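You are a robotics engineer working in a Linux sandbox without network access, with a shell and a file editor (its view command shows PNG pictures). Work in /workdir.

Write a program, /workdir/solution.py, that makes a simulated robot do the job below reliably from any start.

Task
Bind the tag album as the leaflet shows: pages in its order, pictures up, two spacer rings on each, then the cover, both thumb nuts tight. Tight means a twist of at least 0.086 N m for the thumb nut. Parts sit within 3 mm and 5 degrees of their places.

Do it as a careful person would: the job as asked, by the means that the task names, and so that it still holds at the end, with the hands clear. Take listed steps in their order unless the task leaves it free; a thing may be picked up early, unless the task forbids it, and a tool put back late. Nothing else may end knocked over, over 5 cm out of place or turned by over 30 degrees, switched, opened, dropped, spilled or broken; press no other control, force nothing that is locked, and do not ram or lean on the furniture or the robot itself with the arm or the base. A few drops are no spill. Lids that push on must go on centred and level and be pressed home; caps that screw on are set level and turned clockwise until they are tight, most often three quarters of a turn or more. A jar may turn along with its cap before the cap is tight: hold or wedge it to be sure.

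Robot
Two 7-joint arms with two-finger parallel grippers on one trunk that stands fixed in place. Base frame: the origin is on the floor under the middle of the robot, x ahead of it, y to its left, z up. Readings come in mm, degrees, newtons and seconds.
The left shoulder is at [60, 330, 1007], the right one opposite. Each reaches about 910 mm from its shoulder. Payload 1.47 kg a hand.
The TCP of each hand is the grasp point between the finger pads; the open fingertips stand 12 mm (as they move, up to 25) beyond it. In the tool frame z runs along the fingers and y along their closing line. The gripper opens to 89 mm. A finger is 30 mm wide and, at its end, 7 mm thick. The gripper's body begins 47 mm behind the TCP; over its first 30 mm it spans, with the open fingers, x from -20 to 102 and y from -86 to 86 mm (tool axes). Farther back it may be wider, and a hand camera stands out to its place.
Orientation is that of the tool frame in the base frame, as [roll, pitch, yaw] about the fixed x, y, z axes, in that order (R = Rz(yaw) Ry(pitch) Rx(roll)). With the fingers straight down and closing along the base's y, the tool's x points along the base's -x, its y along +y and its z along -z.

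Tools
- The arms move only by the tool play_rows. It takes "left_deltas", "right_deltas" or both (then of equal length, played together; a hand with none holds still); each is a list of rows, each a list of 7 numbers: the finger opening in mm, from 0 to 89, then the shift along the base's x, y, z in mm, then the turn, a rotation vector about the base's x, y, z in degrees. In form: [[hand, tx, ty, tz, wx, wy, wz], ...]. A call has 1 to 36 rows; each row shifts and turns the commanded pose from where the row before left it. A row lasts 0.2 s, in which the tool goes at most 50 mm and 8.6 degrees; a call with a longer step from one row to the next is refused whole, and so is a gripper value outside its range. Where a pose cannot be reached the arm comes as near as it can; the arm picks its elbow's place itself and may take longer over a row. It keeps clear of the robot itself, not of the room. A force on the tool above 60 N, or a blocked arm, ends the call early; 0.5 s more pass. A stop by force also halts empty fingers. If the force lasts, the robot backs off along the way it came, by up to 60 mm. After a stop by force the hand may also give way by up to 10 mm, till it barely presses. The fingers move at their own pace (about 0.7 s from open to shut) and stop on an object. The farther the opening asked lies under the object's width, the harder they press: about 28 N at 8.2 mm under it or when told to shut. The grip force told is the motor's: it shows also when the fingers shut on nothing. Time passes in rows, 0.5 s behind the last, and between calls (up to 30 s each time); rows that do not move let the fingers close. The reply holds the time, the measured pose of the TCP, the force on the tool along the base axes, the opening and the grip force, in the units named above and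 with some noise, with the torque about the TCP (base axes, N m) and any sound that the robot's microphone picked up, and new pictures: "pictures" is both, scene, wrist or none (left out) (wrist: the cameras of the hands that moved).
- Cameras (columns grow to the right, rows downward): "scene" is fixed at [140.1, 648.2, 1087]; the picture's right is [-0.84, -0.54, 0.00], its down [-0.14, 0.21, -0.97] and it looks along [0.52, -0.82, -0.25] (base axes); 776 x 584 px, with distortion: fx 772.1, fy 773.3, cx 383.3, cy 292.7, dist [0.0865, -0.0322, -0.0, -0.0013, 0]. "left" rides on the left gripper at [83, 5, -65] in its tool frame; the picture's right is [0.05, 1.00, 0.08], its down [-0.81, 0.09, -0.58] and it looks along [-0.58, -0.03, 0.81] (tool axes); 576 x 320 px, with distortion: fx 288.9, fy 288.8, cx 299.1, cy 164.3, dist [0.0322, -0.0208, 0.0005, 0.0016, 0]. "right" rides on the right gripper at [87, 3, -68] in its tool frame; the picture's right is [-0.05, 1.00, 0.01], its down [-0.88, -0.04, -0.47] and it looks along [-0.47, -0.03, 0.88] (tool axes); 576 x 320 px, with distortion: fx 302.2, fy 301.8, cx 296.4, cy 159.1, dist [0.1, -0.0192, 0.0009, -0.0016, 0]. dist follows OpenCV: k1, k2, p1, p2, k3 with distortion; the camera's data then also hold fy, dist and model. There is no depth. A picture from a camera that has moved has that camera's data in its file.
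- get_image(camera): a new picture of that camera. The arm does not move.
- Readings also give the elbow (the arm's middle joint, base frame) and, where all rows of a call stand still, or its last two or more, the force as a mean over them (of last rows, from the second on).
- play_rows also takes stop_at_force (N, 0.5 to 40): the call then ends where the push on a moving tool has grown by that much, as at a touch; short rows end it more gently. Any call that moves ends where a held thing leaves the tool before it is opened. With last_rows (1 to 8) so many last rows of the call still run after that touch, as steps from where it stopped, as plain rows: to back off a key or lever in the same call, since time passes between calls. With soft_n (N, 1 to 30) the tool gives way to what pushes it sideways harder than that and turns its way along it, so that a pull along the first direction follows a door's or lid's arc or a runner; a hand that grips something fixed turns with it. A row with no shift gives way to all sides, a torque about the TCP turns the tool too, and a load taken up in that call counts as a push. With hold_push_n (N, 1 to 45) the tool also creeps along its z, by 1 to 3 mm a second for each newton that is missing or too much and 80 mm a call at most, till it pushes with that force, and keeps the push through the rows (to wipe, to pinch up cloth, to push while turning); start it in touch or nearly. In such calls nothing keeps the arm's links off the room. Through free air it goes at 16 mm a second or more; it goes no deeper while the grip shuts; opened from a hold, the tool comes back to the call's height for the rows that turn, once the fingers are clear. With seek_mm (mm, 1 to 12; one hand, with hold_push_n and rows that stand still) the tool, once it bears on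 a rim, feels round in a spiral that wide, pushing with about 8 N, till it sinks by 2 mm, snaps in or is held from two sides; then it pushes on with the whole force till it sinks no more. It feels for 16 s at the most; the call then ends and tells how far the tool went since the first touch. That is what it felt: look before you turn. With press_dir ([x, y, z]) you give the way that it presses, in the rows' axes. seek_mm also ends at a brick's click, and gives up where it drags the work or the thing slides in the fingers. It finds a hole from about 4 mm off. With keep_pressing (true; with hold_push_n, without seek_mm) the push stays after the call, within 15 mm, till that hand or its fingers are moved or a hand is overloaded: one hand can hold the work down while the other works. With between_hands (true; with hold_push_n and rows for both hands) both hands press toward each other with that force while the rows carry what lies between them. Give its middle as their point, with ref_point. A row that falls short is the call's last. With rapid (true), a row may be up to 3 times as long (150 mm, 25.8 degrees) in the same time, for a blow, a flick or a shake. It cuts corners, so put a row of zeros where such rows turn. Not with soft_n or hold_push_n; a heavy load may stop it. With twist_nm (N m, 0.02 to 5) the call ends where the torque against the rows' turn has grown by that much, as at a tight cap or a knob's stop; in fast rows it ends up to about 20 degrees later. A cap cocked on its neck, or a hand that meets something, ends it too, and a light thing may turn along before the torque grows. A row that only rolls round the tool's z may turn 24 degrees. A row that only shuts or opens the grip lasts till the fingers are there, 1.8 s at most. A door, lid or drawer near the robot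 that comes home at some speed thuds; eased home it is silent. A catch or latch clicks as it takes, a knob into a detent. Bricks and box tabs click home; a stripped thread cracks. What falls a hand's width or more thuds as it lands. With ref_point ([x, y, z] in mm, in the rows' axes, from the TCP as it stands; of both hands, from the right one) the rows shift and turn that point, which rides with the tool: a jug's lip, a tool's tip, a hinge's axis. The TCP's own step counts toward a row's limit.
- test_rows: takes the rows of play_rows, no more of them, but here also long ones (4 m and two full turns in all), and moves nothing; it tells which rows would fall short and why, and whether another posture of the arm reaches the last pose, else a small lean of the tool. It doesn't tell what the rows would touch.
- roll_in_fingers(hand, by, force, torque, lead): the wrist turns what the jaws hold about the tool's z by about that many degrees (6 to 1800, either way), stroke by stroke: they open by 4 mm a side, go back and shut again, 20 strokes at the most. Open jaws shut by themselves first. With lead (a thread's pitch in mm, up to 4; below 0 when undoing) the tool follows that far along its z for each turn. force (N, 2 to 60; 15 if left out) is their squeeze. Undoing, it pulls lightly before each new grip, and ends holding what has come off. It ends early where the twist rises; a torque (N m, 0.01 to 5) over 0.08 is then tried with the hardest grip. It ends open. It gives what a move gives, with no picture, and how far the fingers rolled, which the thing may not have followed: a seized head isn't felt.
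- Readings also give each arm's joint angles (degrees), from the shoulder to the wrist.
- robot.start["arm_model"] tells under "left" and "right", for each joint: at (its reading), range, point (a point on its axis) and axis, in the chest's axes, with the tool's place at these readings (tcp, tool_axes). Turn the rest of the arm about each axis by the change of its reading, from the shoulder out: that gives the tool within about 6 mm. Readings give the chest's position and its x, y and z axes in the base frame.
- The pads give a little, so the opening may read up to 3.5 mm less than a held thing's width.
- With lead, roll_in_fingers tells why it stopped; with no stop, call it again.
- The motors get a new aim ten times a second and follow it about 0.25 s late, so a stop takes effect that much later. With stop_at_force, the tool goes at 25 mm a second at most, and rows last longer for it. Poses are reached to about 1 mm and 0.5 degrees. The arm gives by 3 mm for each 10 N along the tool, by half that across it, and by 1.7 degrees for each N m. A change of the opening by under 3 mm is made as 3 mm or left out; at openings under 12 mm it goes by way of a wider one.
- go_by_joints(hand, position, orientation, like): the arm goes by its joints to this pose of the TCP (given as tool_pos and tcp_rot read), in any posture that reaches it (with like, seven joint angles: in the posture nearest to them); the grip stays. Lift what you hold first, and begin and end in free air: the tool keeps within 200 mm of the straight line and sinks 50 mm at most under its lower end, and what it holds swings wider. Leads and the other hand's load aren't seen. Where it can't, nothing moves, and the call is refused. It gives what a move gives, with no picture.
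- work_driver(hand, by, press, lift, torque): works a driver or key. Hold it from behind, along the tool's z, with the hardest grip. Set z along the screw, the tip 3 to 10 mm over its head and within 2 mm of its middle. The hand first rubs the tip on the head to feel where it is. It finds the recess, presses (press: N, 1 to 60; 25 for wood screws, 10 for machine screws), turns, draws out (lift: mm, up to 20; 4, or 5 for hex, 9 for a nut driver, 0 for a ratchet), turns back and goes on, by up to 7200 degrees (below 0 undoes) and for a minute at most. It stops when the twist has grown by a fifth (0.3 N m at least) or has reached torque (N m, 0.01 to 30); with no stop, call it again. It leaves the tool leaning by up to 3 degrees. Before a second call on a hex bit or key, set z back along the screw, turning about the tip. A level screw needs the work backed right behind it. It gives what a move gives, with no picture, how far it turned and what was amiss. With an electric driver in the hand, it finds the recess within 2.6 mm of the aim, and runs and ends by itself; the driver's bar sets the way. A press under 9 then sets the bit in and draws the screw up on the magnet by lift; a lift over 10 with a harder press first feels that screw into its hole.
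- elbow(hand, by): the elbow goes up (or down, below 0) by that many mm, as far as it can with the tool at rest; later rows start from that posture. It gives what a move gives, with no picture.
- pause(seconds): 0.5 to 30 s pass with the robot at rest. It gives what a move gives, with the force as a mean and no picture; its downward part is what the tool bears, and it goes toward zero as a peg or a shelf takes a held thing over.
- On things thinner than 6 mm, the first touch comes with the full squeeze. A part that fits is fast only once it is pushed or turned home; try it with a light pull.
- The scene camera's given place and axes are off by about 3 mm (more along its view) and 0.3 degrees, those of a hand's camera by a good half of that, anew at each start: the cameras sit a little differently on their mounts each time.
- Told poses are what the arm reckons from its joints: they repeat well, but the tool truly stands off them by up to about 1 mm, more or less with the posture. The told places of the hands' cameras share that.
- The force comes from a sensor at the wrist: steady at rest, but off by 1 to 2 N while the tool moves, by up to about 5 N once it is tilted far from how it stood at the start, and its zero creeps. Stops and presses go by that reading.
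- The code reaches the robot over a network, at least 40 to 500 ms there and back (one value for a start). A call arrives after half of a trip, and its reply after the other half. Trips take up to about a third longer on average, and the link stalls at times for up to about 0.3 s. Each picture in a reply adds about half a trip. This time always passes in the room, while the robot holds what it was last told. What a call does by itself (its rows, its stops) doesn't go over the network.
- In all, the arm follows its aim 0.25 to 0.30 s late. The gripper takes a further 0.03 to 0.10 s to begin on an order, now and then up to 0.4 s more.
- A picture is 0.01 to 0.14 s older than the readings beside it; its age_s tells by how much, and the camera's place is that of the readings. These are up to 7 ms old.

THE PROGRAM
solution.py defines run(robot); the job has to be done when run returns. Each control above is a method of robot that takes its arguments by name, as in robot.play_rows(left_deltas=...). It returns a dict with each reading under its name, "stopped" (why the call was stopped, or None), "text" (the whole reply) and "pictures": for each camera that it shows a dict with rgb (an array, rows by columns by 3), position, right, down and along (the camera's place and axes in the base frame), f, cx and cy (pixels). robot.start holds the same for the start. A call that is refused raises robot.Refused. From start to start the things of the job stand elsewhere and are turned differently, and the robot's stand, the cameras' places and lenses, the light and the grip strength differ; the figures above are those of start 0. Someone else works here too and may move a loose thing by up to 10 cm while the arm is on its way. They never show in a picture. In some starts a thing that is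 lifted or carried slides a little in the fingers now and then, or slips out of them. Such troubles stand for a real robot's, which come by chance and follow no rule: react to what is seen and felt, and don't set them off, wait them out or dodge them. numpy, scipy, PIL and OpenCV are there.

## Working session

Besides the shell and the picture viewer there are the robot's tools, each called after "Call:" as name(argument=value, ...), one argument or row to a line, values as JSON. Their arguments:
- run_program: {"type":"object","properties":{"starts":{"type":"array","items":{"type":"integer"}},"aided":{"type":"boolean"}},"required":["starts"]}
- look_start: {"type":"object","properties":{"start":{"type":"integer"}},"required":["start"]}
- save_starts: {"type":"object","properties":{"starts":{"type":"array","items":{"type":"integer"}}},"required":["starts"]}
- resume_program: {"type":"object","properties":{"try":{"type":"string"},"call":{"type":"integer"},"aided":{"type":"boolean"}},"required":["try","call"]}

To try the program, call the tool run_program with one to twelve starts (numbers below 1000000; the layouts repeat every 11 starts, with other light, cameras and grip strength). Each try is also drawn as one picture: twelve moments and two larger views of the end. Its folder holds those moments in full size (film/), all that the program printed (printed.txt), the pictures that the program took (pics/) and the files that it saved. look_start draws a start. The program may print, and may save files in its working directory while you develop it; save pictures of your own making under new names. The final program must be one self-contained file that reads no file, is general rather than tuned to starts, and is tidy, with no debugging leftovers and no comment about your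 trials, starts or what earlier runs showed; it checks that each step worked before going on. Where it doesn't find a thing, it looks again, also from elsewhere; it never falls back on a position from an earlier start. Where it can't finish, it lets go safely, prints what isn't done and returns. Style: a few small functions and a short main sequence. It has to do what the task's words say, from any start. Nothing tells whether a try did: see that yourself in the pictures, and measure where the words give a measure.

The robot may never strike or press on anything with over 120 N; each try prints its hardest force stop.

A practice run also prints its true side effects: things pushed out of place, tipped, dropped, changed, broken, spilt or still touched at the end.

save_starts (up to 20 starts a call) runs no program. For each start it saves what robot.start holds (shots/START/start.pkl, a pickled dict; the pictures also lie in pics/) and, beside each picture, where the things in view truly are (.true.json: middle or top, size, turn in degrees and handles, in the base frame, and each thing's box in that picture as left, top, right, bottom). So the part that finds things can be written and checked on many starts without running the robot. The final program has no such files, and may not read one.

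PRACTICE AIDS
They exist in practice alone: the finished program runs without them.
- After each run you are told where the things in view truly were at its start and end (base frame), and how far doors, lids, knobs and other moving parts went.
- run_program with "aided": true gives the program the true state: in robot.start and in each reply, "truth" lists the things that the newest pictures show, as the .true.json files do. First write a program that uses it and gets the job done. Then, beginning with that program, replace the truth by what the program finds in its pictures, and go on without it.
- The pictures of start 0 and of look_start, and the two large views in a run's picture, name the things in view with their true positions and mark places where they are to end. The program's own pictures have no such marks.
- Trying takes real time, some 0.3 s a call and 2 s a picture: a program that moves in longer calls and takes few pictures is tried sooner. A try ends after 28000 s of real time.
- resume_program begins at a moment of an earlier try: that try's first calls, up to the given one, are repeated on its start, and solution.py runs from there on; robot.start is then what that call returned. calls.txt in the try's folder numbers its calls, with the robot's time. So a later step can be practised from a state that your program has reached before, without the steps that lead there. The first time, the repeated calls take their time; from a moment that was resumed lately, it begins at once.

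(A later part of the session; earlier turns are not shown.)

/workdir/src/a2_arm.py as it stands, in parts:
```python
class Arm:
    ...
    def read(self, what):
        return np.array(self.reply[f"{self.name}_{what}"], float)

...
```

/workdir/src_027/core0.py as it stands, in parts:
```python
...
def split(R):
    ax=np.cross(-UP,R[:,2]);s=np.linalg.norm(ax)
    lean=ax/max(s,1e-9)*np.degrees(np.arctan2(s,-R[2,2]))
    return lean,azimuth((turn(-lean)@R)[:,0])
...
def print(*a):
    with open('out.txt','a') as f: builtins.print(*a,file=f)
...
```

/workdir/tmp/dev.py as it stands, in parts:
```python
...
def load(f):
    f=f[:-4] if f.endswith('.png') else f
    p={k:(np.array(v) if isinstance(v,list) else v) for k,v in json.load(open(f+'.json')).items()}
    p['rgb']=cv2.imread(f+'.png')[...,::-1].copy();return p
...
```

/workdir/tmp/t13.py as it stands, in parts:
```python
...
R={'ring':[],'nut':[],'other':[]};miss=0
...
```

View /workdir/runs/031_start203/film.png

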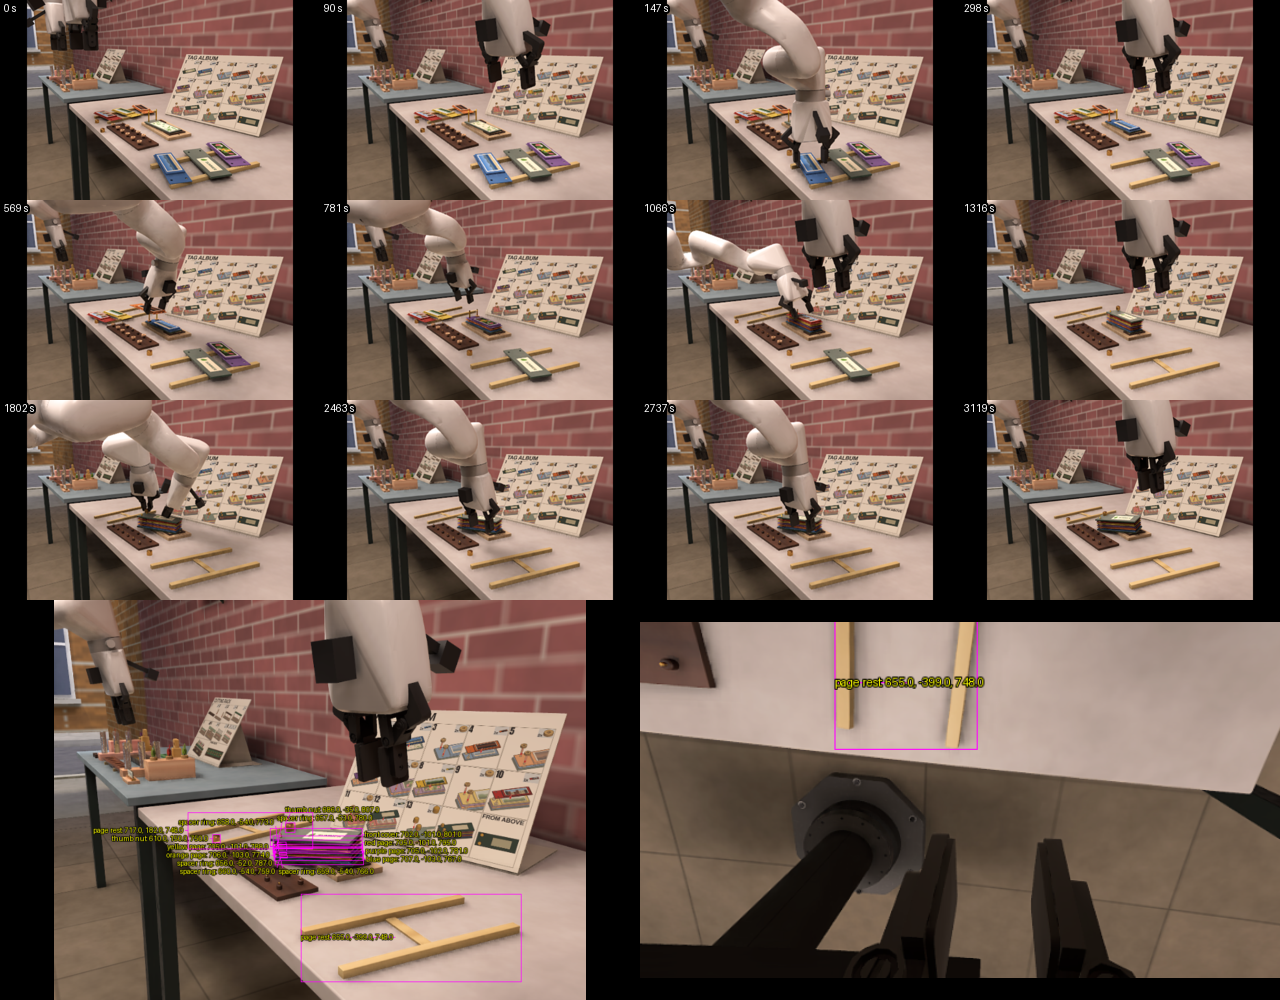

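```bash
cd /workdir; cat > tmp/l2.py <<'EOF'
"""l2.py run from to : compact log by line numbers"""
import sys,re
for l in open(f'runs/{sys.argv[1]}/out.txt').read().split('\n')[int(sys.argv[2])-1:int(sys.argv[3])]:
    m=re.match(r' +(\d+) (.) (\S+) t (\S+) .* p \[([^\]]*)\] F \[([^\]]*)\] (\S+) w (\S+) (\S+) J \[([^\]]*)\] ?(STOP.*)?',l)
    if m:
        if 'survey' not in m[3] and 'let_go' not in m[3]: print(m[1],m[2],m[3].split('/')[-2][:8],m[5].replace(',',''),'F',m[6].replace(',',''),'T',m[7],'w',m[8],m[9][:2],(m[11] or '')[4:11]+(m[11] or '')[24:45])
    elif re.match('[A-Z]{4}|refit|posts',l): print(re.sub(' +',' ',l)[:130])
EOF
python tmp/l2.py 031_start203 1031 1165; python tmp/l2.py 031_start203 1165 1545 | grep -v "^[0-9]"
```

```text
591 r seat_nut 756.4 -23.6 839.3 F -0.7 0.3 7.2 T -0.03 w 17.7 27 
592 r release 756.3 -23.6 839.2 F -0.3 0.6 0.8 T -0.02 w 26.9 0. 
593 r rise 755.8 -23.7 848.9 F -0.2 0.6 1.0 T -0.02 w 26.9 0. 
594 r rise 755.6 -23.7 861.8 F -0.5 0.6 0.8 T -0.03 w 26.9 0. 
595 r look 706.9 -10.3 862.0 F -0.8 0.8 0.8 T -0.03 w 59.7 0. 
596 r look 729.4 -83.4 861.8 F -0.9 1.0 0.7 T -0.05 w 59.7 0. 
refit nut 0.83 [0.66 0.43 5.18] [-0. -0. 0.] [186, 187] [757.71 -23.82 816.25]
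597 r go_home 519.2 -479.9 1006.5 F -0.4 1.0 0.8 T -0.02 w 59.7 0. 
598 r park 520.5 -479.8 1007.1 F -0.7 1.1 0.8 T -0.03 w 59.7 0. 
599 l look 707.4 10.1 859.0 F -0.1 -0.2 2.1 T 0.0 w 26.4 0. 
600 l look 701.9 -72.4 858.8 F 0.1 -0.1 2.0 T 0.0 w 26.4 0. 
refit nut 0.83 [0.33 0.84 1.64] [-0. -0. 0.] [188, 189] [758.05 -22.98 817.89]
601 l settle 758.8 -23.4 863.0 F 0.1 0.0 1.9 T -0.01 w 26.4 0. 
602 l settle 759.0 -23.6 858.7 F 0.1 -0.1 2.1 T -0.01 w 26.4 0. 
603 l settle 757.7 -23.1 858.6 F 0.2 -0.1 2.0 T 0.0 w 26.4 0. 
604 l feel 757.5 -23.4 843.7 F 0.0 0.0 1.9 T 0.0 w 26.4 0. 
605 l grasp 757.5 -23.4 843.7 F 0.2 -0.1 2.0 T 0.0 w 17.7 25 
606 r hold_alb 520.4 -479.7 1007.0 F -0.3 1.1 0.7 T -0.03 w 0.0 22 
607 r press 735.4 -126.7 842.4 F 0.0 0.5 0.9 T -0.01 w 0.0 22 
608 r press 735.7 -126.7 837.0 F -0.3 0.8 0.5 T -0.03 w 0.0 22 
609 r press 736.3 -126.9 831.4 F -0.6 0.7 4.8 T 0.0 w 0.0 23 
610 r press 736.7 -126.8 831.3 F -0.5 0.2 5.9 T 0.02 w 0.0 22 
611 r press 735.9 -126.8 831.3 F 0.5 0.8 5.6 T -0.03 w 0.0 22 
612 l stroke 758.9 -23.8 843.3 F 1.0 -0.3 7.6 T 0.0 w 17.7 25 
613 l idle_twi 757.4 -22.1 833.6 F 1.9 -0.6 7.8 T -0.02 w 24.0 0. 
614 l measure 756.3 -22.1 833.6 F -0.5 0.1 8.1 T -0.01 w 17.2 28 
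615 l measure 756.4 -22.0 833.6 F 1.0 0.1 7.3 T 0.02 w 17.2 27 
616 l measure 756.5 -21.8 833.5 F 1.3 0.3 7.2 T 0.02 w 17.2 27 
617 l measure 756.1 -21.7 833.6 F -0.1 0.0 2.7 T -0.01 w 24.0 0. 
MEASURE loose [-2. 1.9 -0.6 7.8] [-1. -0.5 0.1 8.1] [2. 1. 0.1 7.3] [2. 1.3 0.3 7.2] [-1. -0.1 0. 2.7]
618 l idle_twi 756.5 -21.0 833.6 F -0.8 1.0 6.9 T 0.02 w 24.0 0. 
619 l idle_twi 757.5 -21.1 833.6 F 0.8 1.5 6.8 T -0.02 w 24.5 1. 
620 l resists 757.2 -21.1 833.7 F 0.1 1.5 6.7 T 0.01 w 17.2 25 
621 l stroke 755.0 -25.1 833.6 F -1.2 -3.1 6.6 T 0.02 w 17.2 25 
622 l resists 758.0 -18.3 830.4 F 1.1 1.1 2.9 T -0.02 w 6.5 0. 
TIGHT 2
TROUBLE the nut is not in the hand 
661 r look 706.4 -79.4 848.6 F -0.3 1.0 1.1 T -0.04 w 60.0 0. 
662 r look 685.8 -13.0 848.9 F -0.2 0.5 0.6 T -0.01 w 60.0 0. 
refit nut 0.8 [ 1.16 -0.51 6.81] [ 0. 0. -0.] [214, 215] [736.97 -23.03 816.92]
663 r go_home 520.6 -481.2 1005.9 F -0.3 0.9 0.7 T -0.02 w 60.0 0. 
664 r park 520.0 -479.7 1006.5 F -0.3 0.8 1.1 T -0.02 w 60.0 0. 
665 l look 687.9 15.2 850.3 F -0.2 0.2 2.2 T -0.01 w 25.7 0. 
666 l look 686.2 -62.9 850.3 F 0.0 0.2 2.2 T -0.01 w 25.7 0. 
refit nut 0.79 [0.05 1.14 1.02] [ 0. 0. -0.] [216, 217] [737.02 -21.89 817.93]
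667 l settle 737.1 -22.1 862.6 F 0.0 0.0 2.1 T -0.01 w 25.7 0. 
668 l settle 736.9 -22.2 858.1 F -0.1 0.1 2.0 T -0.02 w 25.7 0. 
669 l feel 736.9 -22.4 842.7 F -0.1 -0.1 2.1 T 0.0 w 25.7 0. 
670 l grasp 737.1 -22.5 843.0 F 0.2 -0.1 2.5 T 0.01 w 17.7 25 
671 r hold_alb 520.0 -479.5 1006.6 F -0.4 0.4 0.8 T 0.0 w 0.0 22 
672 r press 730.5 -125.7 841.6 F 0.3 0.2 0.7 T 0.02 w 0.0 22 
673 r press 730.6 -126.3 835.9 F 0.1 0.3 0.8 T 0.01 w 0.0 22 
674 r press 731.7 -126.0 831.2 F -1.2 0.1 5.9 T 0.01 w 0.0 22 
675 r press 731.5 -126.1 831.3 F 0.3 0.8 5.8 T -0.02 w 0.0 23 
676 r press 730.4 -126.4 831.1 F 0.2 0.6 6.1 T 0.02 w 0.0 22 
677 l stroke 738.7 -23.1 842.4 F 0.4 0.3 9.0 T 0.0 w 17.7 24 
678 l idle_twi 737.5 -20.2 833.4 F 2.1 1.0 7.9 T -0.01 w 24.5 0. 
679 l measure 736.5 -22.3 833.4 F 0.9 -1.0 8.1 T -0.01 w 17.2 23 
680 l measure 736.4 -22.4 833.4 F 2.0 -1.4 7.0 T 0.02 w 17.2 24 
681 l measure 736.5 -22.4 833.3 F -0.8 -0.3 8.3 T 0.01 w 17.2 24 
682 l measure 736.2 -22.2 833.6 F 0.0 0.2 2.5 T 0.02 w 24.0 0. 
MEASURE loose [-1. 2.1 1. 7.9] [-1. 0.9 -1. 8.1] [ 2. 2. -1.4 7. ] [ 1. -0.8 -0.3 8.3] [2. 0. 0.2 2.5]
683 l idle_twi 736.0 -22.0 833.1 F -0.6 0.7 7.9 T 0.01 w 24.0 0. 
684 l idle_twi 735.2 -21.3 827.3 F 0.0 -0.2 1.9 T 0.01 w 24.0 0. 
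685 l resists 737.1 -22.2 835.3 F 0.3 0.3 2.2 T -0.01 w 8.0 0. 
TIGHT 1
TROUBLE the nut is not in the hand 
refit nut 0.8 [ 0.22 -0.09 5.89] [-0. -0. 0.] [242, 243] [717.01 -25.64 816.46]
refit nut 0.83 [0.17 0.91 0.77] [-0. -0. 0.] [244, 245] [717.17 -24.73 817.23]
MEASURE loose [-1. 1.9 0.7 7.4] [1. 1.4 0.3 7.5] [3. 1.1 0.7 7.5] [2. 1. 0.4 7.7] [0. 0. 0.1 2.8]
TIGHT 2
TROUBLE the nut is not in the hand 
refit nut 0.87 [-0.15 -0.56 2.52] [-0. 0. 0.] [270, 271] [696.81 -32.6 815.96]
refit nut 0.84 [0.45 0.86 1.02] [-0. 0. 0.] [272, 273] [697.26 -31.73 816.99]
MEASURE loose [0. 0.5 0.2 1.7] [1. 0.4 0.2 1.6] [1. 1.1 0.1 1.7] [-1. 1. 1.4 1.8] [-1. 0.7 0.4 1.7]
TIGHT 31
TROUBLE the nut is not in the hand 
refit nut 0.72 [-0.19 -0.3 -0.15] [-0. -0. 0.] [298, 299] [694.54 -34.63 808.19]
refit nut 0.92 [0.55 0.79 0.77] [-0. -0. 0.] [300, 301] [695.09 -33.84 808.95]
MEASURE loose [3. 0.7 0. 1.3] [ 4. 0.7 -0.1 1.4] [ 3. 0.9 -0.9 1.3] [ 3. 1.1 -0.9 1.3] [2. 0.7 0.1 1.3]
MEASURE tight [3. 0.3 0.1 1.5] [ 2. 0.5 -1.6 1.4] [11. 1.3 -2.4 1.8] [ 4. 1.5 -2.6 1.7] [2. 0.1 0.3 1.4]
refit front cover 1.0 [-0.04 0.66 -0.07] [ 0.63 0.13 -0.57] [302, 303] [ 709.91 -100.3 797.81]
TIGHT 7:0.07@59 8:0.13@15 9
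refit nut 0.72 [-0.56 -2.01 -0.8 ] [-0. -0. -0.] [304, 305] [694.84 -35.35 807.11]
BOUND nut [-1.49 1.43 -0.87] [-0. -0. -0.]
```

```bash
cd /workdir; python - <<'EOF'
import re
for l in open('runs/031_start203/out.txt'):
    m=re.match(r' +(\d+) (.) (\S+) t (\S+) .* p \[([^\]]*)\] F \[([^\]]*)\] (\S+) w (\S+) (\S+) J \[([^\]]*)\] ?(.*)',l)
    if m and (int(m[1]) in(605,611,612,613,617,618,619,620,621,622,683,684,685) or 744<int(m[1])<750 or 802<int(m[1])<816 or 868<int(m[1])<875) : print(m[1],m[2],m[3].split('/')[-2][:8],m[4],m[5].replace(',',''),'F',m[6].replace(',',''),'w',m[8],'J',m[10].replace(',',''),m[11][:150])
EOF
python - <<'EOF'
import pickle,numpy as np
st=pickle.load(open('/workdir/shots/0/start.pkl','rb'))
print(st['arm_model']['left']['range'])
EOF
```

```text
605 l grasp 1335.4 757.5 -23.4 843.7 F 0.2 -0.1 2.0 w 17.7 J 28 61 6 50 -27 51 52 
611 r press 1348.3 735.9 -126.8 831.3 F 0.5 0.8 5.6 w 0.0 J -1 47 16 81 22 41 57 
612 l stroke 1350.2 758.9 -23.8 843.3 F 1.0 -0.3 7.6 w 17.7 J 6 63 35 58 -26 44 -18 
613 l idle_twi 1353.4 757.4 -22.1 833.6 F 1.9 -0.6 7.8 w 24.0 J 18 58 17 62 -28 39 26 
617 l measure 1358.5 756.1 -21.7 833.6 F -0.1 0.0 2.7 w 24.0 J 11 59 26 62 -26 39 2 
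618 l idle_twi 1360.6 756.5 -21.0 833.6 F -0.8 1.0 6.9 w 24.0 J 6 65 36 56 -24 46 -24 
619 l idle_twi 1364.3 757.5 -21.1 833.6 F 0.8 1.5 6.8 w 24.5 J 27 62 6 52 -27 50 53 
620 l resists 1366.1 757.2 -21.1 833.7 F 0.1 1.5 6.7 w 17.2 J 27 62 6 51 -27 50 53 
621 l stroke 1368.0 755.0 -25.1 833.6 F -1.2 -3.1 6.6 w 17.2 J 7 63 33 58 -24 43 -18 
622 l resists 1370.9 758.0 -18.3 830.4 F 1.1 1.1 2.9 w 6.5 J 28 62 4 52 -24 49 52 
683 l idle_twi 1513.4 736.0 -22.0 833.1 F -0.6 0.7 7.9 w 24.0 J 4 58 34 68 -28 38 -10 
684 l idle_twi 1517.2 735.2 -21.3 827.3 F 0.0 -0.2 1.9 w 24.0 J 30 61 4 53 -28 55 69 
685 l resists 1518.9 737.1 -22.2 835.3 F 0.3 0.3 2.2 w 8.0 J 31 62 3 50 -28 58 69 
745 l measure 1657.2 717.2 -23.9 833.4 F 1.4 0.3 7.5 w 17.2 J 23 54 13 65 -28 48 47 
746 l measure 1658.2 717.3 -24.1 833.3 F 1.1 0.7 7.5 w 17.2 J 20 53 17 67 -28 45 37 
747 l measure 1659.3 717.1 -24.3 833.3 F 1.0 0.4 7.7 w 17.2 J 16 53 20 69 -28 43 26 
748 l measure 1661.0 716.7 -24.2 833.5 F 0.0 0.1 2.8 w 24.0 J 16 53 20 69 -28 43 26 
749 l idle_twi 1663.1 716.6 -24.4 833.2 F -0.3 1.1 7.5 w 24.0 J 9 55 28 69 -27 42 2 
803 r hold_alb 1791.6 520.0 -479.8 1006.5 F -0.3 0.5 0.5 w 0.0 J -15 -6 -4 119 3 57 -21 
804 r press 1795.3 724.5 -131.0 843.8 F 0.3 0.0 0.2 w 0.0 J 1 54 12 61 22 67 36 
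805 r press 1797.4 724.4 -131.2 837.1 F 0.0 0.3 0.3 w 0.0 J 1 55 12 61 22 66 36 
806 r press 1799.3 724.7 -131.1 831.0 F 0.3 -0.1 6.0 w 0.0 J 1 55 12 62 22 65 35 
807 r press 1800.8 724.7 -131.1 831.0 F 0.4 -0.2 5.6 w 0.0 J 1 55 12 62 22 65 35 
808 r press 1802.2 724.7 -131.1 831.0 F 0.3 -0.4 6.0 w 0.0 J 1 55 12 62 22 65 35 
809 l stroke 1804.1 697.8 -32.3 841.9 F 1.5 0.5 5.3 w 17.7 J 9 51 30 75 -37 42 26 
810 l idle_twi 1806.8 697.3 -31.6 837.9 F 0.5 0.2 1.7 w 24.0 J 22 52 18 67 -36 52 62 
811 l measure 1808.1 697.1 -31.7 837.6 F 0.4 0.2 1.6 w 17.2 J 22 52 18 67 -36 52 62 
812 l measure 1809.2 698.0 -31.4 837.8 F 1.1 0.1 1.7 w 17.2 J 19 51 21 70 -36 48 52 
813 l measure 1810.3 697.2 -31.6 837.5 F 1.0 1.4 1.8 w 17.2 J 14 51 25 73 -38 45 43 
814 l measure 1811.6 697.1 -31.6 837.7 F 0.7 0.4 1.7 w 24.0 J 14 51 25 73 -38 45 43 
815 l idle_twi 1813.7 697.5 -31.4 837.7 F 0.7 0.3 1.7 w 24.0 J 7 52 33 75 -36 42 20 
869 l resists 1939.3 697.8 -31.5 838.3 F -0.3 2.4 2.0 w 17.7 J 34 60 3 50 -24 66 80 
870 l stroke 1941.1 697.0 -33.9 838.4 F 1.2 -1.9 1.5 w 17.7 J 14 49 23 76 -29 39 22 
871 l resists 1943.6 697.1 -31.7 837.9 F -0.8 1.8 1.8 w 17.2 J 34 59 3 51 -24 65 80 
872 l stroke 1945.5 696.7 -33.4 837.9 F 1.3 -2.0 1.5 w 17.2 J 14 49 23 76 -29 40 22 
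873 l resists 1948.0 697.0 -31.3 838.4 F -0.4 2.6 2.1 w 17.7 J 34 60 3 50 -24 65 80 
874 l stroke 1949.8 696.8 -33.7 837.9 F 1.1 -2.0 1.3 w 17.7 J 14 50 23 76 -29 40 22 
[[-175.0, 175.0], [-116.0, 118.0], [-175.0, 175.0], [-3.0, 181.0], [-175.0, 175.0], [-95.0, 178.0], [-175.0, 175.0]]
```

```bash
cd /workdir; ls runs/031_start203/film; python - <<'EOF'
import re,glob,numpy as np
# per tightening: open-finger z force and tracking spread
for f in sorted(glob.glob('runs/031*/out.txt')):
    S=[];z0=None
    for l in open(f):
        m=re.match(r' +(\d+) (.) (\S+) t (\S+) .* p \[([^\]]*)\] F \[([^\]]*)\] (\S+) w (\S+) (\S+) J \[([^\]]*)\] ?(.*)',l)
        if m:
            p=np.array(eval(m[5]));F=np.array(eval(m[6]))
            if 'tighten/grasp/play' in m[3]: F0=F;p0=p
            if 'press' in m[3]: pr=p;Jr=m[10]
            if 'idle' in m[3] or 'resists' in m[3]: S.append((m[3].split('/')[-2],p,F-F0,m[10]))
        if l.startswith('TIGHT'):
            P=np.array([s[1] for s in S]);Fi=[round(s[2][2]) for s in S if s[0]=='idle_twist'];Fs=np.array([s[2] for s in S])
            print(f[14:17],p0.round(),'ptp',np.ptp(P,0).round(1),'idleFz',Fi,'Fz',np.percentile(Fs[:,2],[0,50,100]).round(),'J',[s[3] for s in S if s[0]=='resists'][0].replace(',',''),'|',Jr.replace(',',''));S=[]
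EOF
```

```text
00_0s.png
01_90s.png
02_147s.png
03_298s.png
04_569s.png
05_781s.png
06_1066s.png
07_1316s.png
08_1802s.png
09_2463s.png
10_2737s.png
11_3119s.png
201 [739. 171. 846.] ptp [2.3 7.  4.5] idleFz [3, 3, 5, 0] Fz [-2.  0.  6.] J 24 50 -9 67 -14 59 84 | 20 59 12 60 14 38 65
201 [708. 164. 846.] ptp [1.9 3.9 4.1] idleFz [3, 0, 0, 0] Fz [-0.  0.  3.] J 31 44 -16 80 -11 52 80 | 22 58 10 62 15 37 69
202 [749.  -7. 824.] ptp [2.8 4.8 3.3] idleFz [3, 4, 3, -1] Fz [-1.  3.  4.] J 27 64 5 48 -23 56 56 | 4 48 12 81 28 39 55
202 [712.  -8. 824.] ptp [ 1.7  5.8 10.9] idleFz [0, 0, 0, 0] Fz [-0.  0.  2.] J 38 63 -11 48 -10 64 77 | 6 48 10 81 30 40 53
203 [758. -23. 844.] ptp [3.  6.8 3.3] idleFz [6, 5, 5] Fz [1. 5. 6.] J 27 62 6 51 -27 50 53 | -1 47 16 81 22 41 57
203 [737. -22. 843.] ptp [2.3 2.  8. ] idleFz [5, 5, -1] Fz [-1.  3.  5.] J 31 62 3 50 -28 58 69 | 2 48 11 76 27 50 47
203 [718. -24. 842.] ptp [2.1 5.1 5.2] idleFz [5, 5, 6] Fz [0. 5. 6.] J 30 60 5 51 -24 61 70 | 2 50 11 71 26 56 41
203 [698. -32. 842.] ptp [1.8 4.  7.3] idleFz [0, 0, 0] Fz [-1.  0.  6.] J 30 60 11 51 -32 66 83 | 1 55 12 62 22 65 35
203 [695. -34. 834.] ptp [1.7 3.5 2.1] idleFz [0, 0, 0, 0] Fz [-0. -0.  2.] J 32 60 7 52 -28 65 82 | 2 54 11 63 24 65 34
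204 [752.  44. 837.] ptp [2.4 4.6 5.1] idleFz [3, 3, 4, 0] Fz [-1.  1.  4.] J 30 62 -8 50 -12 59 65 | 13 48 7 78 30 38 61
204 [716.  43. 836.] ptp [4.6 8.5 4. ] idleFz [4, 5, 4, 0] Fz [-1.  0.  5.] J 36 56 -13 61 -10 59 76 | 10 48 12 79 25 37 64
205 [742. 144. 837.] ptp [1.9 4.5 3.2] idleFz [5, 6, 4, 0] Fz [-0.  5.  7.] J 26 49 -9 72 -14 50 70 | 18 54 12 70 20 36 76
205 [706. 146. 835.] ptp [2.2 3.2 3.8] idleFz [4, 5, 0, 0] Fz [-0.  1.  5.] J 13 42 10 84 -33 49 82 | 18 54 12 70 18 36 77
206 [729. 171. 841.] ptp [1.5 3.8 4.2] idleFz [1, 0, 0, 0] Fz [-0. -0.  2.] J 22 45 -5 76 -19 52 79 | 19 59 13 60 18 44 71
206 [693. 167. 841.] ptp [2.3 4.9 4.6] idleFz [2, 2, 2, 0] Fz [-0.  0.  2.] J 25 39 -8 88 -18 47 81 | 20 58 11 60 20 44 71
207 [726. -76. 837.] ptp [2.5 3.9 3.7] idleFz [0, 1, 0, 0] Fz [-0.  1.  3.] J 32 64 8 48 -30 54 58 | -1 36 12 97 33 34 51
207 [691. -73. 837.] ptp [2.7 4.1 3.8] idleFz [0, 1, 0, 0] Fz [-1.  1.  4.] J 32 63 14 47 -33 65 74 | -1 36 12 98 33 34 51
208 [739. 153. 830.] ptp [1.8 4.  3.8] idleFz [2, 0, 0, 0] Fz [-1. -0.  2.] J 30 51 -17 70 -6 52 73 | 20 60 9 58 22 45 68
208 [703. 150. 830.] ptp [2.2 4.7 5.2] idleFz [2, 0, 0, 0] Fz [-0. -0.  2.] J 32 44 -15 83 -12 48 78 | 20 59 9 60 23 44 68
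209 [737. -96. 834.] ptp [2.1 3.1 3. ] idleFz [0, 0, 0, 0] Fz [-0.  1.  3.] J 31 65 10 49 -37 47 56 | -2 37 11 96 34 35 51
209 [700. -93. 835.] ptp [1.9 1.3 2.7] idleFz [0, 0, 0, 0] Fz [-0.  0.  3.] J 27 62 21 51 -37 56 54 | -2 37 11 97 35 35 50
210 [742.  98. 834.] ptp [2.3 4.8 2.3] idleFz [0, 0, 0, 0] Fz [-1.  0.  2.] J 20 55 8 60 -29 61 82 | 12 51 13 75 22 38 68
210 [703.  98. 837.] ptp [1.3 2.1 2.5] idleFz [-1, -1, -1, -1] Fz [-1. -1.  3.] J 35 46 -15 77 -11 52 76 | 12 50 14 76 20 36 69
211 [757. 104. 822.] ptp [1.2 2.8 2.3] idleFz [0, 0, 0, 0] Fz [-0.  1.  3.] J 19 58 7 57 -28 59 76 | 16 54 11 71 22 35 72
211 [723. 106. 822.] ptp [1.8 2.1 1.7] idleFz [0, 0, 0, 0] Fz [-0.  0.  2.] J 22 48 1 74 -25 51 77 | 17 54 10 72 24 35 72
212 [742. 172. 846.] ptp [1.5 3.9 5.4] idleFz [4, 3, 4, 0] Fz [-2. -0.  4.] J 30 52 -19 68 -6 57 77 | 20 59 12 61 13 38 67
212 [708. 164. 846.] ptp [2.1 4.7 8.5] idleFz [2, 0, 0, 0] Fz [-0.  0.  6.] J 30 44 -15 79 -12 53 82 | 21 58 10 62 15 37 67
```

```bash
cd /workdir; cat > tmp/t91.py <<'EOF'
import re,glob,sys,numpy as np
for spec in sys.argv[1:]:
    run,k=spec.split(':');n=0;S=[]
    for l in open(f'runs/{run}/out.txt'):
        m=re.match(r' +(\d+) (.) (\S+) t (\S+) .* p \[([^\]]*)\] F \[([^\]]*)\] (\S+) w (\S+) (\S+) J \[([^\]]*)\] ?(.*)',l)
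        if m:
            p=np.array(eval(m[5]));F=np.array(eval(m[6]));tag=m[3].split('/')[-2]
            if 'tighten/grasp/play' in m[3]: F0=F;p0=p;S=[f'#{m[1]}']
            if tag in('stroke','resists','idle_twist','measure'): S.append(f"{dict(stroke='>',resists=' ',idle_twist=' i',measure=' m')[tag]}{p[2]-p0[2]:.1f}/{F[2]-F0[2]:.0f}"+'*'*bool(m[11]))
        if l.startswith('refit nut'):
            a=[np.array(x.split(),float) for x in re.findall(r'\[([^,\]]*)\]',l)];prev=globals().get('cur');cur=a
        if l.startswith('TIGHT'):
            if n==int(k): print(spec,''.join(S))
            n+=1
EOF
python tmp/t91.py 031_start202:1 031_start212:1 031_start203:3 031_start205:0 031_start210:1 031_start207:0 031_start211:0
```

```text
031_start202:1 #641>-0.5/5 i-8.1/-0 m-8.1/0 m-8.1/-4 m-8.1/-8 m-8.0/-0 i2.8/0 i-3.8/0 -3.4/0>-3.5/-0 -3.1/-0>-3.6/0 -2.5/2>-2.9/0 -2.7/1>-3.1/-0 -2.1/2>-2.5/1 -2.5/1>-2.9/0 -2.9/1>-3.3/0 -3.4/-0>-3.7/0 -3.3/0>-3.8/0 -2.5/2>-2.8/0 -3.6/-0>-3.8/0 -2.1/2>-2.3/1 -2.9/1>-3.0/0 -2.7/1>-3.1/0 -2.7/2>-3.1/0 -3.2/-0>-3.6/-0 -2.4/2>-2.9/0 -2.5/1>-3.1/0 -3.2/0>-3.5/0 -3.1/-0>-3.4/0 -2.8/1>-3.1/0 -2.4/1>-2.8/0 -2.7/0>-3.0/-0 -3.3/0>-3.3/0 -2.1/2>-2.4/1* -4.8/0>-4.8/1* i-4.3/0 m-4.4/0 m-4.5/0 m-4.5/0 m-4.4/0
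031_start212:1 #672>0.0/6 i-9.3/2 m-9.3/2 m-8.8/-4 m-4.4/-7 m-4.7/-0 i-2.0/0 i-1.8/-0 -1.7/-0>-2.2/0 -1.6/2>-1.9/3 -2.6/-0>-2.8/0 -1.2/1>-1.4/0 -1.6/-0>-1.8/0 -1.4/0>-1.9/0 -1.3/2>-1.3/1 -1.6/0>-1.9/-0 -1.5/1>-1.7/0 -2.0/0>-2.2/-0 -0.8/2>-1.1/6 -9.1/0>-9.3/0* -4.4/1>-4.6/0 -4.6/0>-4.9/0 -3.9/0>-4.1/-0 -4.4/0>-4.7/-0 -3.7/2>-4.1/1 -4.8/-0>-5.0/0 -4.3/0>-4.6/-0 -4.7/-0>-4.8/-0 -4.4/-0>-4.6/0 -4.2/1>-4.4/-0 -4.7/-0>-5.2/-0 -3.7/1>-4.0/2 -4.2/1>-4.4/-0 -4.1/0>-4.3/-0* -3.9/2>-4.2/1* i-4.4/-0 m-4.4/0 m-4.4/-0 m-4.6/-0 m-4.6/-0
031_start203:3 #802>-0.4/3 i-4.4/-0 m-4.7/-0 m-4.5/-0 m-4.8/-0 m-4.6/-0 i-4.6/-0 i-4.3/0 -4.4/0>-4.5/0 -4.2/-0>-4.4/-0 -2.9/2>-3.1/2 -4.3/-0>-4.6/-0 -4.2/0>-3.9/-0 -3.4/1>-3.6/0 -3.1/2>-3.4/2 -3.8/1>-3.8/0 -2.8/1>-3.1/2 -3.8/0>-3.9/-0 -3.6/2>-3.8/0 -3.9/0>-5.1/-0 -4.1/0>-4.4/0 -3.7/1>-4.0/-0 -4.2/-0>-4.1/-0 -3.5/0>-3.6/-0 -3.6/0>-3.8/-0 -3.9/0>-4.0/-0 -3.8/0>-3.8/-0 -3.6/1>-3.7/-0 -3.8/0>-4.0/-0 -4.5/0>-4.3/-0 -3.9/0>-3.9/-0 -3.5/1>-3.7/-0 -3.9/0>-4.2/-0 -3.9/-0>-4.4/-0 -4.0/0>-3.9/-0 -4.4/-0>-4.4/-0 -3.9/0>-4.4/-1 -3.1/1>-3.0/0 2.2/6
031_start205:0 #501>-0.2/9 i-9.5/5 m-9.3/6 m-9.3/6 m-9.4/6 m-9.2/1 i-9.2/6 i-9.6/4 -9.5/6>-9.4/7 -9.5/6>-9.4/6 -9.4/6>-9.4/7 -9.5/5>-9.5/6 -9.6/5>-9.3/6 -9.5/6>-9.4/6 -9.4/6>-9.4/6 -9.5/6>-9.4/6 -9.3/5>-9.5/6 -9.4/6>-9.3/6 -9.4/6>-9.4/6 -9.5/5>-9.3/7 -9.4/6>-9.4/6 -9.6/6>-9.2/6 -9.6/6>-9.4/6 -9.5/6>-9.0/1* -7.7/0>-7.6/1 -7.5/0>-7.3/0 -6.6/2>-6.6/2 -7.5/0>-7.2/1 -7.4/0>-7.3/0 -7.5/0>-7.4/1 -7.2/0>-7.1/1 -6.5/1>-6.5/2 -6.9/1>-7.2/0 -6.9/1>-6.7/1 -6.7/1>-6.5/2 -7.6/0>-7.3/2 -7.1/0>-6.8/0* -7.0/0>-7.1/-0* i-6.4/0 m-6.8/1 m-6.7/0 m-6.7/1 m-6.5/0
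031_start210:1 #581>-0.4/5 i-5.0/-1 m-5.0/-1 m-5.0/-1 m-5.0/-1 m-4.2/-1 i-4.7/-1 i-4.8/-1 -4.9/-0>-5.0/-0 -4.3/-1>-4.7/-1 -4.0/1>-4.4/-1 -4.0/0>-4.1/1 -4.4/0>-4.6/-1 -4.3/-0>-4.8/-1 -5.3/-0>-5.3/-1 -4.9/-1>-5.0/-1 -3.8/1>-4.1/1 -3.4/1>-3.7/1 -5.0/-1>-5.2/-1 -4.0/-1>-4.4/-1 -4.2/-1>-4.3/-1 -3.5/3>-3.8/1 -4.6/-1>-5.0/-1 -4.6/-0>-4.8/-1 -4.4/1>-4.7/-1 -4.9/-1>-5.2/-1 -5.0/-0>-5.3/-1 -5.0/-1>-5.3/-1 -5.3/-1>-5.8/-1* -3.3/0>-3.4/0* i-4.2/-1 m-3.9/-1 m-4.0/-1 m-4.0/-1 m-3.9/-1
031_start207:0 #582>-0.4/4 i-4.1/0 m-4.3/0 m-4.3/0 m-4.3/0 m-4.2/0 i-4.3/1 i-3.8/0 -3.9/0>-4.3/1 -3.2/2>-3.1/3 -3.6/2>-4.0/1 -3.2/2>-3.4/3 -3.6/1>-3.7/1 -3.6/1>-3.7/1 -3.9/0>-4.1/1 -5.1/-0>-5.1/1 -3.4/2>-3.5/2 -3.8/2>-4.2/1 -3.0/1>-3.3/2 -4.0/1>-4.2/1 -4.0/1>-4.1/1 -3.5/2>-3.6/2 -4.1/1>-4.2/1 -3.6/2>-4.0/1 -3.3/1>-3.6/3 -4.5/0>-4.9/1 -3.5/2>-3.5/1 -4.6/0>-4.7/1 -4.1/1>-4.2/1 -4.2/0>-4.3/1 -4.1/1>-3.7/1 -4.5/-0>-4.6/1 -3.8/1>-3.8/1 -3.2/1>-3.2/1 -3.4/2>-3.3/1 -3.5/2>-3.5/2 -4.0/0>-4.4/1 -3.7/2>-3.7/1 -4.2/0>-4.2/0* -1.4/2>-1.7/1* i-2.3/-0 m-2.7/0 m-2.7/0 m-2.8/0 m-2.6/0
031_start211:0 #551>-0.5/4 i-4.6/0 m-4.6/0 m-4.6/-0 m-4.7/0 m-4.6/-0 i-5.1/-0 i-4.4/0 -4.6/-0>-4.9/0 -4.6/0>-4.9/-0 -3.8/1>-4.0/0 -3.4/1>-3.8/1 -4.3/0>-4.6/0 -4.3/0>-4.6/0 -4.3/0>-4.4/0 -3.5/2>-3.9/2 -3.5/2>-3.9/2 -2.8/2>-3.3/2 -2.9/3>-3.0/1 -2.8/2>-3.3/3 -3.9/2>-4.2/0 -3.7/2>-4.1/1 -2.8/2>-3.1/1 -3.3/2>-3.6/1 -3.2/1>-3.6/1 -4.0/0>-4.4/0 -4.6/1>-4.8/0 -3.5/2>-3.9/0 -3.9/0>-4.3/0 -3.3/2>-3.7/2 -3.5/2>-3.9/2 -3.8/2>-4.0/1* -4.3/1>-4.3/0* i-4.3/0 m-4.4/0 m-4.4/0 m-4.5/0 m-4.3/0
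```

```bash
cd /workdir; python - <<'EOF'
import re,glob,numpy as np
for f in sorted(glob.glob('runs/031*/out.txt')):
    L=open(f).read().split('\n');S=[]
    for i,l in enumerate(L):
        m=re.match(r' +(\d+) (.) (\S+) t (\S+) .* p \[([^\]]*)\] F \[([^\]]*)\] (\S+) w (\S+) (\S+) J \[([^\]]*)\] ?(.*)',l)
        if m and m[3].split('/')[-2] in('stroke','resists'): S.append(m)
        if m and m[3].split('/')[-2]=='measure' and float(m[9])>5: g=m[9]
        if l.startswith('MEASURE tight'): R=np.array([list(map(float,x.split())) for x in re.findall(r'\[(.*?)\]',l)])
        if l.startswith('TIGHT'):
            if L[i-1].startswith('refit front'):
                a=re.findall(r'\[([^,\]]*)\]',L[i-1]);b=[x for x in L[i:i+30] if x.startswith(('refit nut'))][0]
                print(f[14:17],'grip',g,'meas',(R[1:4,0]-R[[0,4],0].mean()).round(),'album moved',np.array(a[0].split(),float).round()[:2],'turn',round(float(a[1].split()[2]),1),'nut dz',re.findall(r'\[([^,\]]*)\]',b)[0].split()[2],'|',''.join(('>' if 'stroke' in m[3] else ' ')+f'{float(m[7])*100:.0f}'+('*' if m[11] else '') for m in S[-10:]))
            S=[]
EOF
python tmp/l2.py 031_start203 1405 1411; n=$(grep -n "TROUBLE" runs/031_start210/out.txt | cut -d: -f1); python tmp/l2.py 031_start210 $((n-22)) $n
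```

```text
201 grip 21.0 meas [ 0. 12. 12.] album moved [2. 1.] turn -3.4 nut dz 0.91 |  4>-2 2>2 6>1 7>-2* 7>-3*
201 grip 18.2 meas [ 0. 10. 14.] album moved [ 1. -0.] turn -3.2 nut dz 0.29 |  4>-3 4>-1 4>2 6>-4* 3>3*
202 grip 28.2 meas [-0. 24. 16.] album moved [1. 2.] turn -0.1 nut dz -0.55 |  1>5 0>6 -2>7 1>-1* 1>-8*
202 grip 28.4 meas [ 0. 25. 20.] album moved [-0. -0.] turn -0.6 nut dz -0.05 |  5>3 5>3 6>4 3>0* 6>2*
203 grip 27.7 meas [-0.  8.  2.] album moved [-0.  1.] turn -0.6 nut dz -0.8 |  7>5 7>6 8>2 8>0* 2>0*
204 grip 27.7 meas [ 4. 22. 18.] album moved [ 0. -0.] turn -0.8 nut dz -0.07 |  5>0 4>-2 8>0 5>0* 8>-4*
204 grip 23.9 meas [ 2. 14. 16.] album moved [-0. -0.] turn -0.7 nut dz -0.64 |  5>-4 7>-3 6>-4 7>0* 6>5*
205 grip 27.0 meas [ 2. 22. 24.] album moved [1. 1.] turn -0.3 nut dz 0.81 |  4>4 4>4 5>7 6>-1* 4>-1*
205 grip 27.6 meas [ 0. 19. 23.] album moved [-1. -0.] turn -0.8 nut dz -1.12 |  3>2 2>1 2>6 4>-1* 4>2*
206 grip 20.9 meas [ 2. 22. 26.] album moved [0. 1.] turn -0.2 nut dz 0.54 |  6>-1 8>1 10>7 9>-1* 7>-6*
206 grip 22.7 meas [-1. 24. 24.] album moved [-1.  0.] turn -0.3 nut dz 0.21 |  8>1 8>0 10>2 9>4* 11>7*
207 grip 23.8 meas [-1.  6.  7.] album moved [-1.  1.] turn -0.8 nut dz -1.34 |  1>0 1>-3 4>-4 0>-13* -3>-5*
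207 grip 27.4 meas [ 1. 26. 22.] album moved [-0.  1.] turn -0.9 nut dz -0.55 |  -1>-6 -4>-2 1>-8 -1>-1* 0>-3*
208 grip 19.2 meas [-2. 18. 18.] album moved [-0.  0.] turn -0.3 nut dz 1.35 |  0>2 1>6 -2>7 3>-5* 1>-6*
208 grip 21.5 meas [ 0. 23.  0.] album moved [-1. -0.] turn -0.0 nut dz 0.81 |  0>-5 0>-5 0>-4 1>-6* 2>-2*
209 grip 23.9 meas [-2. 16.  8.] album moved [1. 1.] turn 0.4 nut dz 0.67 |  4>4 3>4 5>3 4>-6* 1>-5*
209 grip 24.2 meas [ 0. 18. 13.] album moved [-1.  0.] turn -0.3 nut dz -0.01 |  3>2 5>3 5>3 5>9* 5>2*
210 grip 25.0 meas [0. 8. 4.] album moved [0. 0.] turn -1.4 nut dz -0.53 |  2>-1 4>2 7>5 1>1* 5>3*
210 grip 22.8 meas [ 1. -1.  0.] album moved [-1.  0.] turn -0.3 nut dz -0.23 |  7>0 6>4 5>4 7>-1* 7>4*
211 grip 25.4 meas [-1.  6.  4.] album moved [-0. -0.] turn -1.2 nut dz 0.08 |  2>5 2>5 6>6 3>1* 5>-2*
211 grip 25.1 meas [ 0. 12. 16.] album moved [-0.  1.] turn -0.6 nut dz -0.81 |  4>0 3>1 4>1 3>0* 4>1*
212 grip 20.6 meas [ 1. 17. 15.] album moved [-0.  0.] turn -2.8 nut dz -0.87 |  5>0 4>2 4>4 7>-4* 6>-8*
212 grip 20.4 meas [ 0. 14. 18.] album moved [ 2. -1.] turn -1.8 nut dz -0.54 |  4>1 3>0 4>5 5>1* 5>3*
873 l resists 697.0 -31.3 838.4 F -0.4 2.6 2.1 T 0.03 w 17.7 28 
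874 l stroke 696.8 -33.7 837.9 F 1.1 -2.0 1.3 T -0.01 w 17.7 28 
875 l resists 697.9 -30.5 839.2 F -0.3 2.4 2.8 T 0.04 w 17.7 27 
876 l stroke 696.9 -34.1 839.3 F 1.6 -1.8 2.4 T -0.02 w 17.7 26 
877 l resists 697.9 -31.9 844.5 F -1.2 1.8 8.0 T 0.02 w 7.7 1. 
TIGHT 31
TROUBLE the nut is not in the hand 
398 r feel 736.9 102.1 838.0 F -0.6 -1.0 1.2 T 0.09 w 17.6 27  row 16: the force on the to
THREAD nut (4.5, 0, 0) 4.1
399 r settle 735.4 97.0 848.1 F -1.1 -1.4 -0.3 T 0.09 w 17.6 28 
400 r settle 735.7 97.4 845.4 F -1.1 -1.3 0.0 T 0.09 w 17.6 27 
401 r settle 737.0 97.6 844.7 F -1.1 -1.3 0.0 T 0.08 w 17.6 27 
402 r feel 737.6 97.8 835.1 F -0.3 -1.0 0.8 T 0.11 w 17.6 28  row 21: the force on the to
THREAD nut 0 1.2
403 r seat_nut 738.5 98.1 834.2 F 1.0 -1.2 5.8 T 0.11 w 17.6 28 
404 r release 738.4 98.0 834.3 F -1.3 -1.4 0.2 T 0.09 w 26.4 0. 
405 r rise 737.1 97.3 843.0 F -1.3 -1.1 -0.1 T 0.06 w 26.4 0. 
406 r rise 737.2 97.2 859.2 F -1.0 -1.2 0.0 T 0.08 w 26.4 0. 
407 r look 734.2 94.0 859.4 F -1.0 -1.4 -0.1 T 0.09 w 59.6 0. 
408 r look 672.6 143.0 859.5 F -1.3 -1.3 0.0 T 0.07 w 59.6 0. 
refit nut 0.64 [ 4.55 0.42 -0.14] [0. 0. 0.] [140, 141] [741.39 97.75 806.97]
409 r look 683.9 161.6 867.2 F -1.4 -1.4 0.1 T 0.04 w 59.6 0. 
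410 r look 727.8 93.1 867.5 F -1.4 -1.2 0.0 T 0.04 w 59.6 0. 
refit nut 0.71 [5.27 1.53 2.32] [0. 0. 0.] [142, 143] [742.11 98.87 809.43]
TROUBLE the nut is not on the posts 
```

```bash
cd /workdir; for s in 207 210 211; do grep -B6 "MEASURE tight" runs/031_start$s/out.txt | grep stroke | awk -v s=$s '{print s,$1,$2}'; done
cp solution.py tmp/sol_031.py
cat > solution.py <<'EOF'
import numpy as np
from scipy.spatial.transform import Rotation as Ro
def run(robot):
    def R(r): return Ro.from_euler('xyz',r['left_tcp_rot'],degrees=True)
    def play(rows,**k): return robot.play_rows(left_deltas=rows,**k)
    def nut(r):
        o=[]
        for t in r.get('truth') or []:
            if 'nut' in str(t): o.append({k:v for k,v in t.items() if 'turn' in k or 'middle' in k})
        return [list(x.values()) for x in o if list(x.values())[0][2]>780] if o else o
    r0=robot.start
    def ang(r): return (R(r)*R(r0).inv()).as_rotvec(degrees=True)[2]
    r=play([[24,0,0,0,0,0,0]]*3,pictures='wrist');print('start',nut(r))
    for thr,step in ((.10,2),(.10,4),(.14,2),(.18,2),(.22,2),(.27,2)):
        a=play([[6,0,0,0,0,0,0]]*2)
        b=play([[6,0,0,0,0,0,-step]]*(24//step),twist_nm=thr)
        d=ang(b)-ang(a)
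        r=play([[24,0,0,0,0,0,0]]+[[24,0,0,0,0,0,-d/4]]*4+[[24,0,0,0,0,0,0]]*2,pictures='wrist')
        print(thr,step,'turned',round(d,1),'T',a['left_wrist_torque'][2],b['left_wrist_torque'][2],r['left_wrist_torque'][2],bool(b['stopped']),nut(r))
        if thr==.14: print(b['stopped'])
EOF
```

```text
207 660 l
207 787 l
210 516 l
210 639 l
211 615 l
211 729 l
```

Call:
resume_program(
  try="031_start207",
  call=660,
  aided=true,
)

```text
start 207: the program ran to its end; ended at 1462 s after 19 calls; force stops 0; side effects: album front is still touched; picture: runs/032_start207/film.png
truly, at the start (base frame, mm): blue page middle [652.0, -453.0, 762.0], turned -124.0 degrees; spacer ring middle [617.0, -238.0, 766.0], turned 96.0 degrees; spacer ring middle [611.0, -198.0, 766.0], turned 108.0 degrees; orange page middle [672.0, 105.0, 762.0], turned 91.0 degrees; spacer ring middle [605.0, -159.0, 766.0], turned 112.0 degrees; spacer ring middle [598.0, -119.0, 766.0], turned -76.0 degrees; purple page middle [844.0, 114.0, 762.0], turned -74.0 degrees; spacer ring middle [580.0, -284.0, 766.0], turned 100.0 degrees; spacer ring middle [574.0, -245.0, 766.0], turned 90.0 degrees; yellow page middle [570.0, -430.0, 762.0], turned 52.0 degrees; spacer ring middle [567.0, -205.0, 766.0], turned -89.0 degrees; spacer ring middle [561.0, -166.0, 766.0], turned -58.0 degrees; red page middle [758.0, 112.0, 762.0], turned -77.0 degrees; spacer ring middle [555.0, -127.0, 766.0], turned 86.0 degrees; spacer ring middle [548.0, -88.0, 766.0], turned -83.0 degrees; front cover middle [725.0, -497.0, 761.0], turned -114.0 degrees
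truly, at the end (base frame, mm): blue page middle [702.0, -136.0, 767.0], turned -95.0 degrees; orange page middle [703.0, -135.0, 773.0], turned -95.0 degrees; purple page middle [703.0, -136.0, 780.0], turned -95.0 degrees; spacer ring middle [691.0, -73.0, 781.0], turned 108.0 degrees; yellow page middle [703.0, -136.0, 786.0], turned -94.0 degrees; spacer ring middle [690.0, -74.0, 788.0], turned -66.0 degrees; red page middle [704.0, -136.0, 793.0], turned -94.0 degrees; front cover middle [703.0, -136.0, 799.0], turned -95.0 degrees; thumb nut middle [726.0, -76.0, 808.0], turned -116.0 degrees; thumb nut middle [484.0, -349.0, 754.0], turned 66.0 degrees; back cover middle [703.0, -136.0, 784.0], turned -95.0 degrees; peg board middle [586.0, -180.0, 757.0], turned -81.0 degrees; page rest middle [755.0, 105.0, 753.0], turned -86.0 degrees; leaflet middle [1003.0, -134.0, 878.0], turned -91.0 degrees; page rest middle [649.0, -455.0, 753.0], turned -107.0 degrees
start []
0.1 2 turned -3.2 T -0.04 -0.05 -0.03 True []
0.1 4 turned -1.3 T -0.03 -0.05 -0.01 True []
0.14 2 turned -2.2 T -0.04 -0.09 -0.04 True []
stopped in row 3 (left hand): the torque grew by the amount asked; the commanded pose is now the measured one
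0.18 2 turned -3.2 T -0.02 -0.05 -0.06 True []
0.22 2 turned -2.4 T -0.06 -0.05 -0.06 True []
0.27 2 turned -23.7 T -0.05 0.0 -0.05 False []
```

Call:
resume_program(
  try="031_start211",
  call=615,
  aided=true,
)

```text
start 211: the program ran to its end; ended at 1385 s after 19 calls; force stops 0; side effects: album front is still touched; picture: runs/033_start211/film.png
truly, at the start (base frame, mm): blue page middle [687.0, 324.0, 749.0], turned -71.0 degrees; spacer ring middle [620.0, 33.0, 753.0], turned 89.0 degrees; spacer ring middle [628.0, 72.0, 753.0], turned 83.0 degrees; orange page middle [655.0, -257.0, 749.0], turned -93.0 degrees; spacer ring middle [636.0, 112.0, 753.0], turned -86.0 degrees; spacer ring middle [645.0, 151.0, 753.0], turned 60.0 degrees; purple page middle [775.0, 360.0, 749.0], turned 108.0 degrees; spacer ring middle [565.0, 4.0, 753.0], turned 92.0 degrees; spacer ring middle [573.0, 43.0, 753.0], turned -82.0 degrees; yellow page middle [866.0, 392.0, 749.0], turned 128.0 degrees; spacer ring middle [582.0, 82.0, 753.0], turned -101.0 degrees; spacer ring middle [590.0, 122.0, 753.0], turned 60.0 degrees; red page middle [553.0, -246.0, 749.0], turned 72.0 degrees; spacer ring middle [599.0, 161.0, 753.0], turned 84.0 degrees; spacer ring middle [607.0, 201.0, 753.0], turned 63.0 degrees; front cover middle [752.0, -251.0, 748.0], turned -83.0 degrees
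truly, at the end (base frame, mm): blue page middle [737.0, 44.0, 753.0], turned -93.0 degrees; orange page middle [736.0, 45.0, 759.0], turned -94.0 degrees; purple page middle [736.0, 45.0, 766.0], turned -94.0 degrees; yellow page middle [737.0, 45.0, 772.0], turned -94.0 degrees; red page middle [737.0, 45.0, 778.0], turned -94.0 degrees; front cover middle [737.0, 45.0, 784.0], turned -94.0 degrees; thumb nut middle [757.0, 103.0, 793.0], turned 176.0 degrees; thumb nut middle [629.0, 309.0, 740.0], turned -93.0 degrees; back cover middle [737.0, 45.0, 770.0], turned -94.0 degrees; peg board middle [609.0, 98.0, 744.0], turned -102.0 degrees; page rest middle [779.0, 351.0, 739.0], turned -71.0 degrees; leaflet middle [1020.0, 5.0, 873.0], turned -108.0 degrees; page rest middle [653.0, -262.0, 739.0], turned -94.0 degrees
start []
0.1 2 turned -5.6 T 0.03 0.0 0.01 True []
0.1 4 turned -0.9 T 0.02 -0.01 0.01 True []
0.14 2 turned -3.4 T 0.02 -0.01 0.01 True []
stopped in row 4 (left hand): the torque grew by the amount asked; the commanded pose is now the measured one
0.18 2 turned -6.5 T 0.02 0.0 0.02 True []
0.22 2 turned -23.7 T 0.03 0.11 0.02 False []
0.27 2 turned -23.7 T 0.03 0.1 0.02 False []
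```

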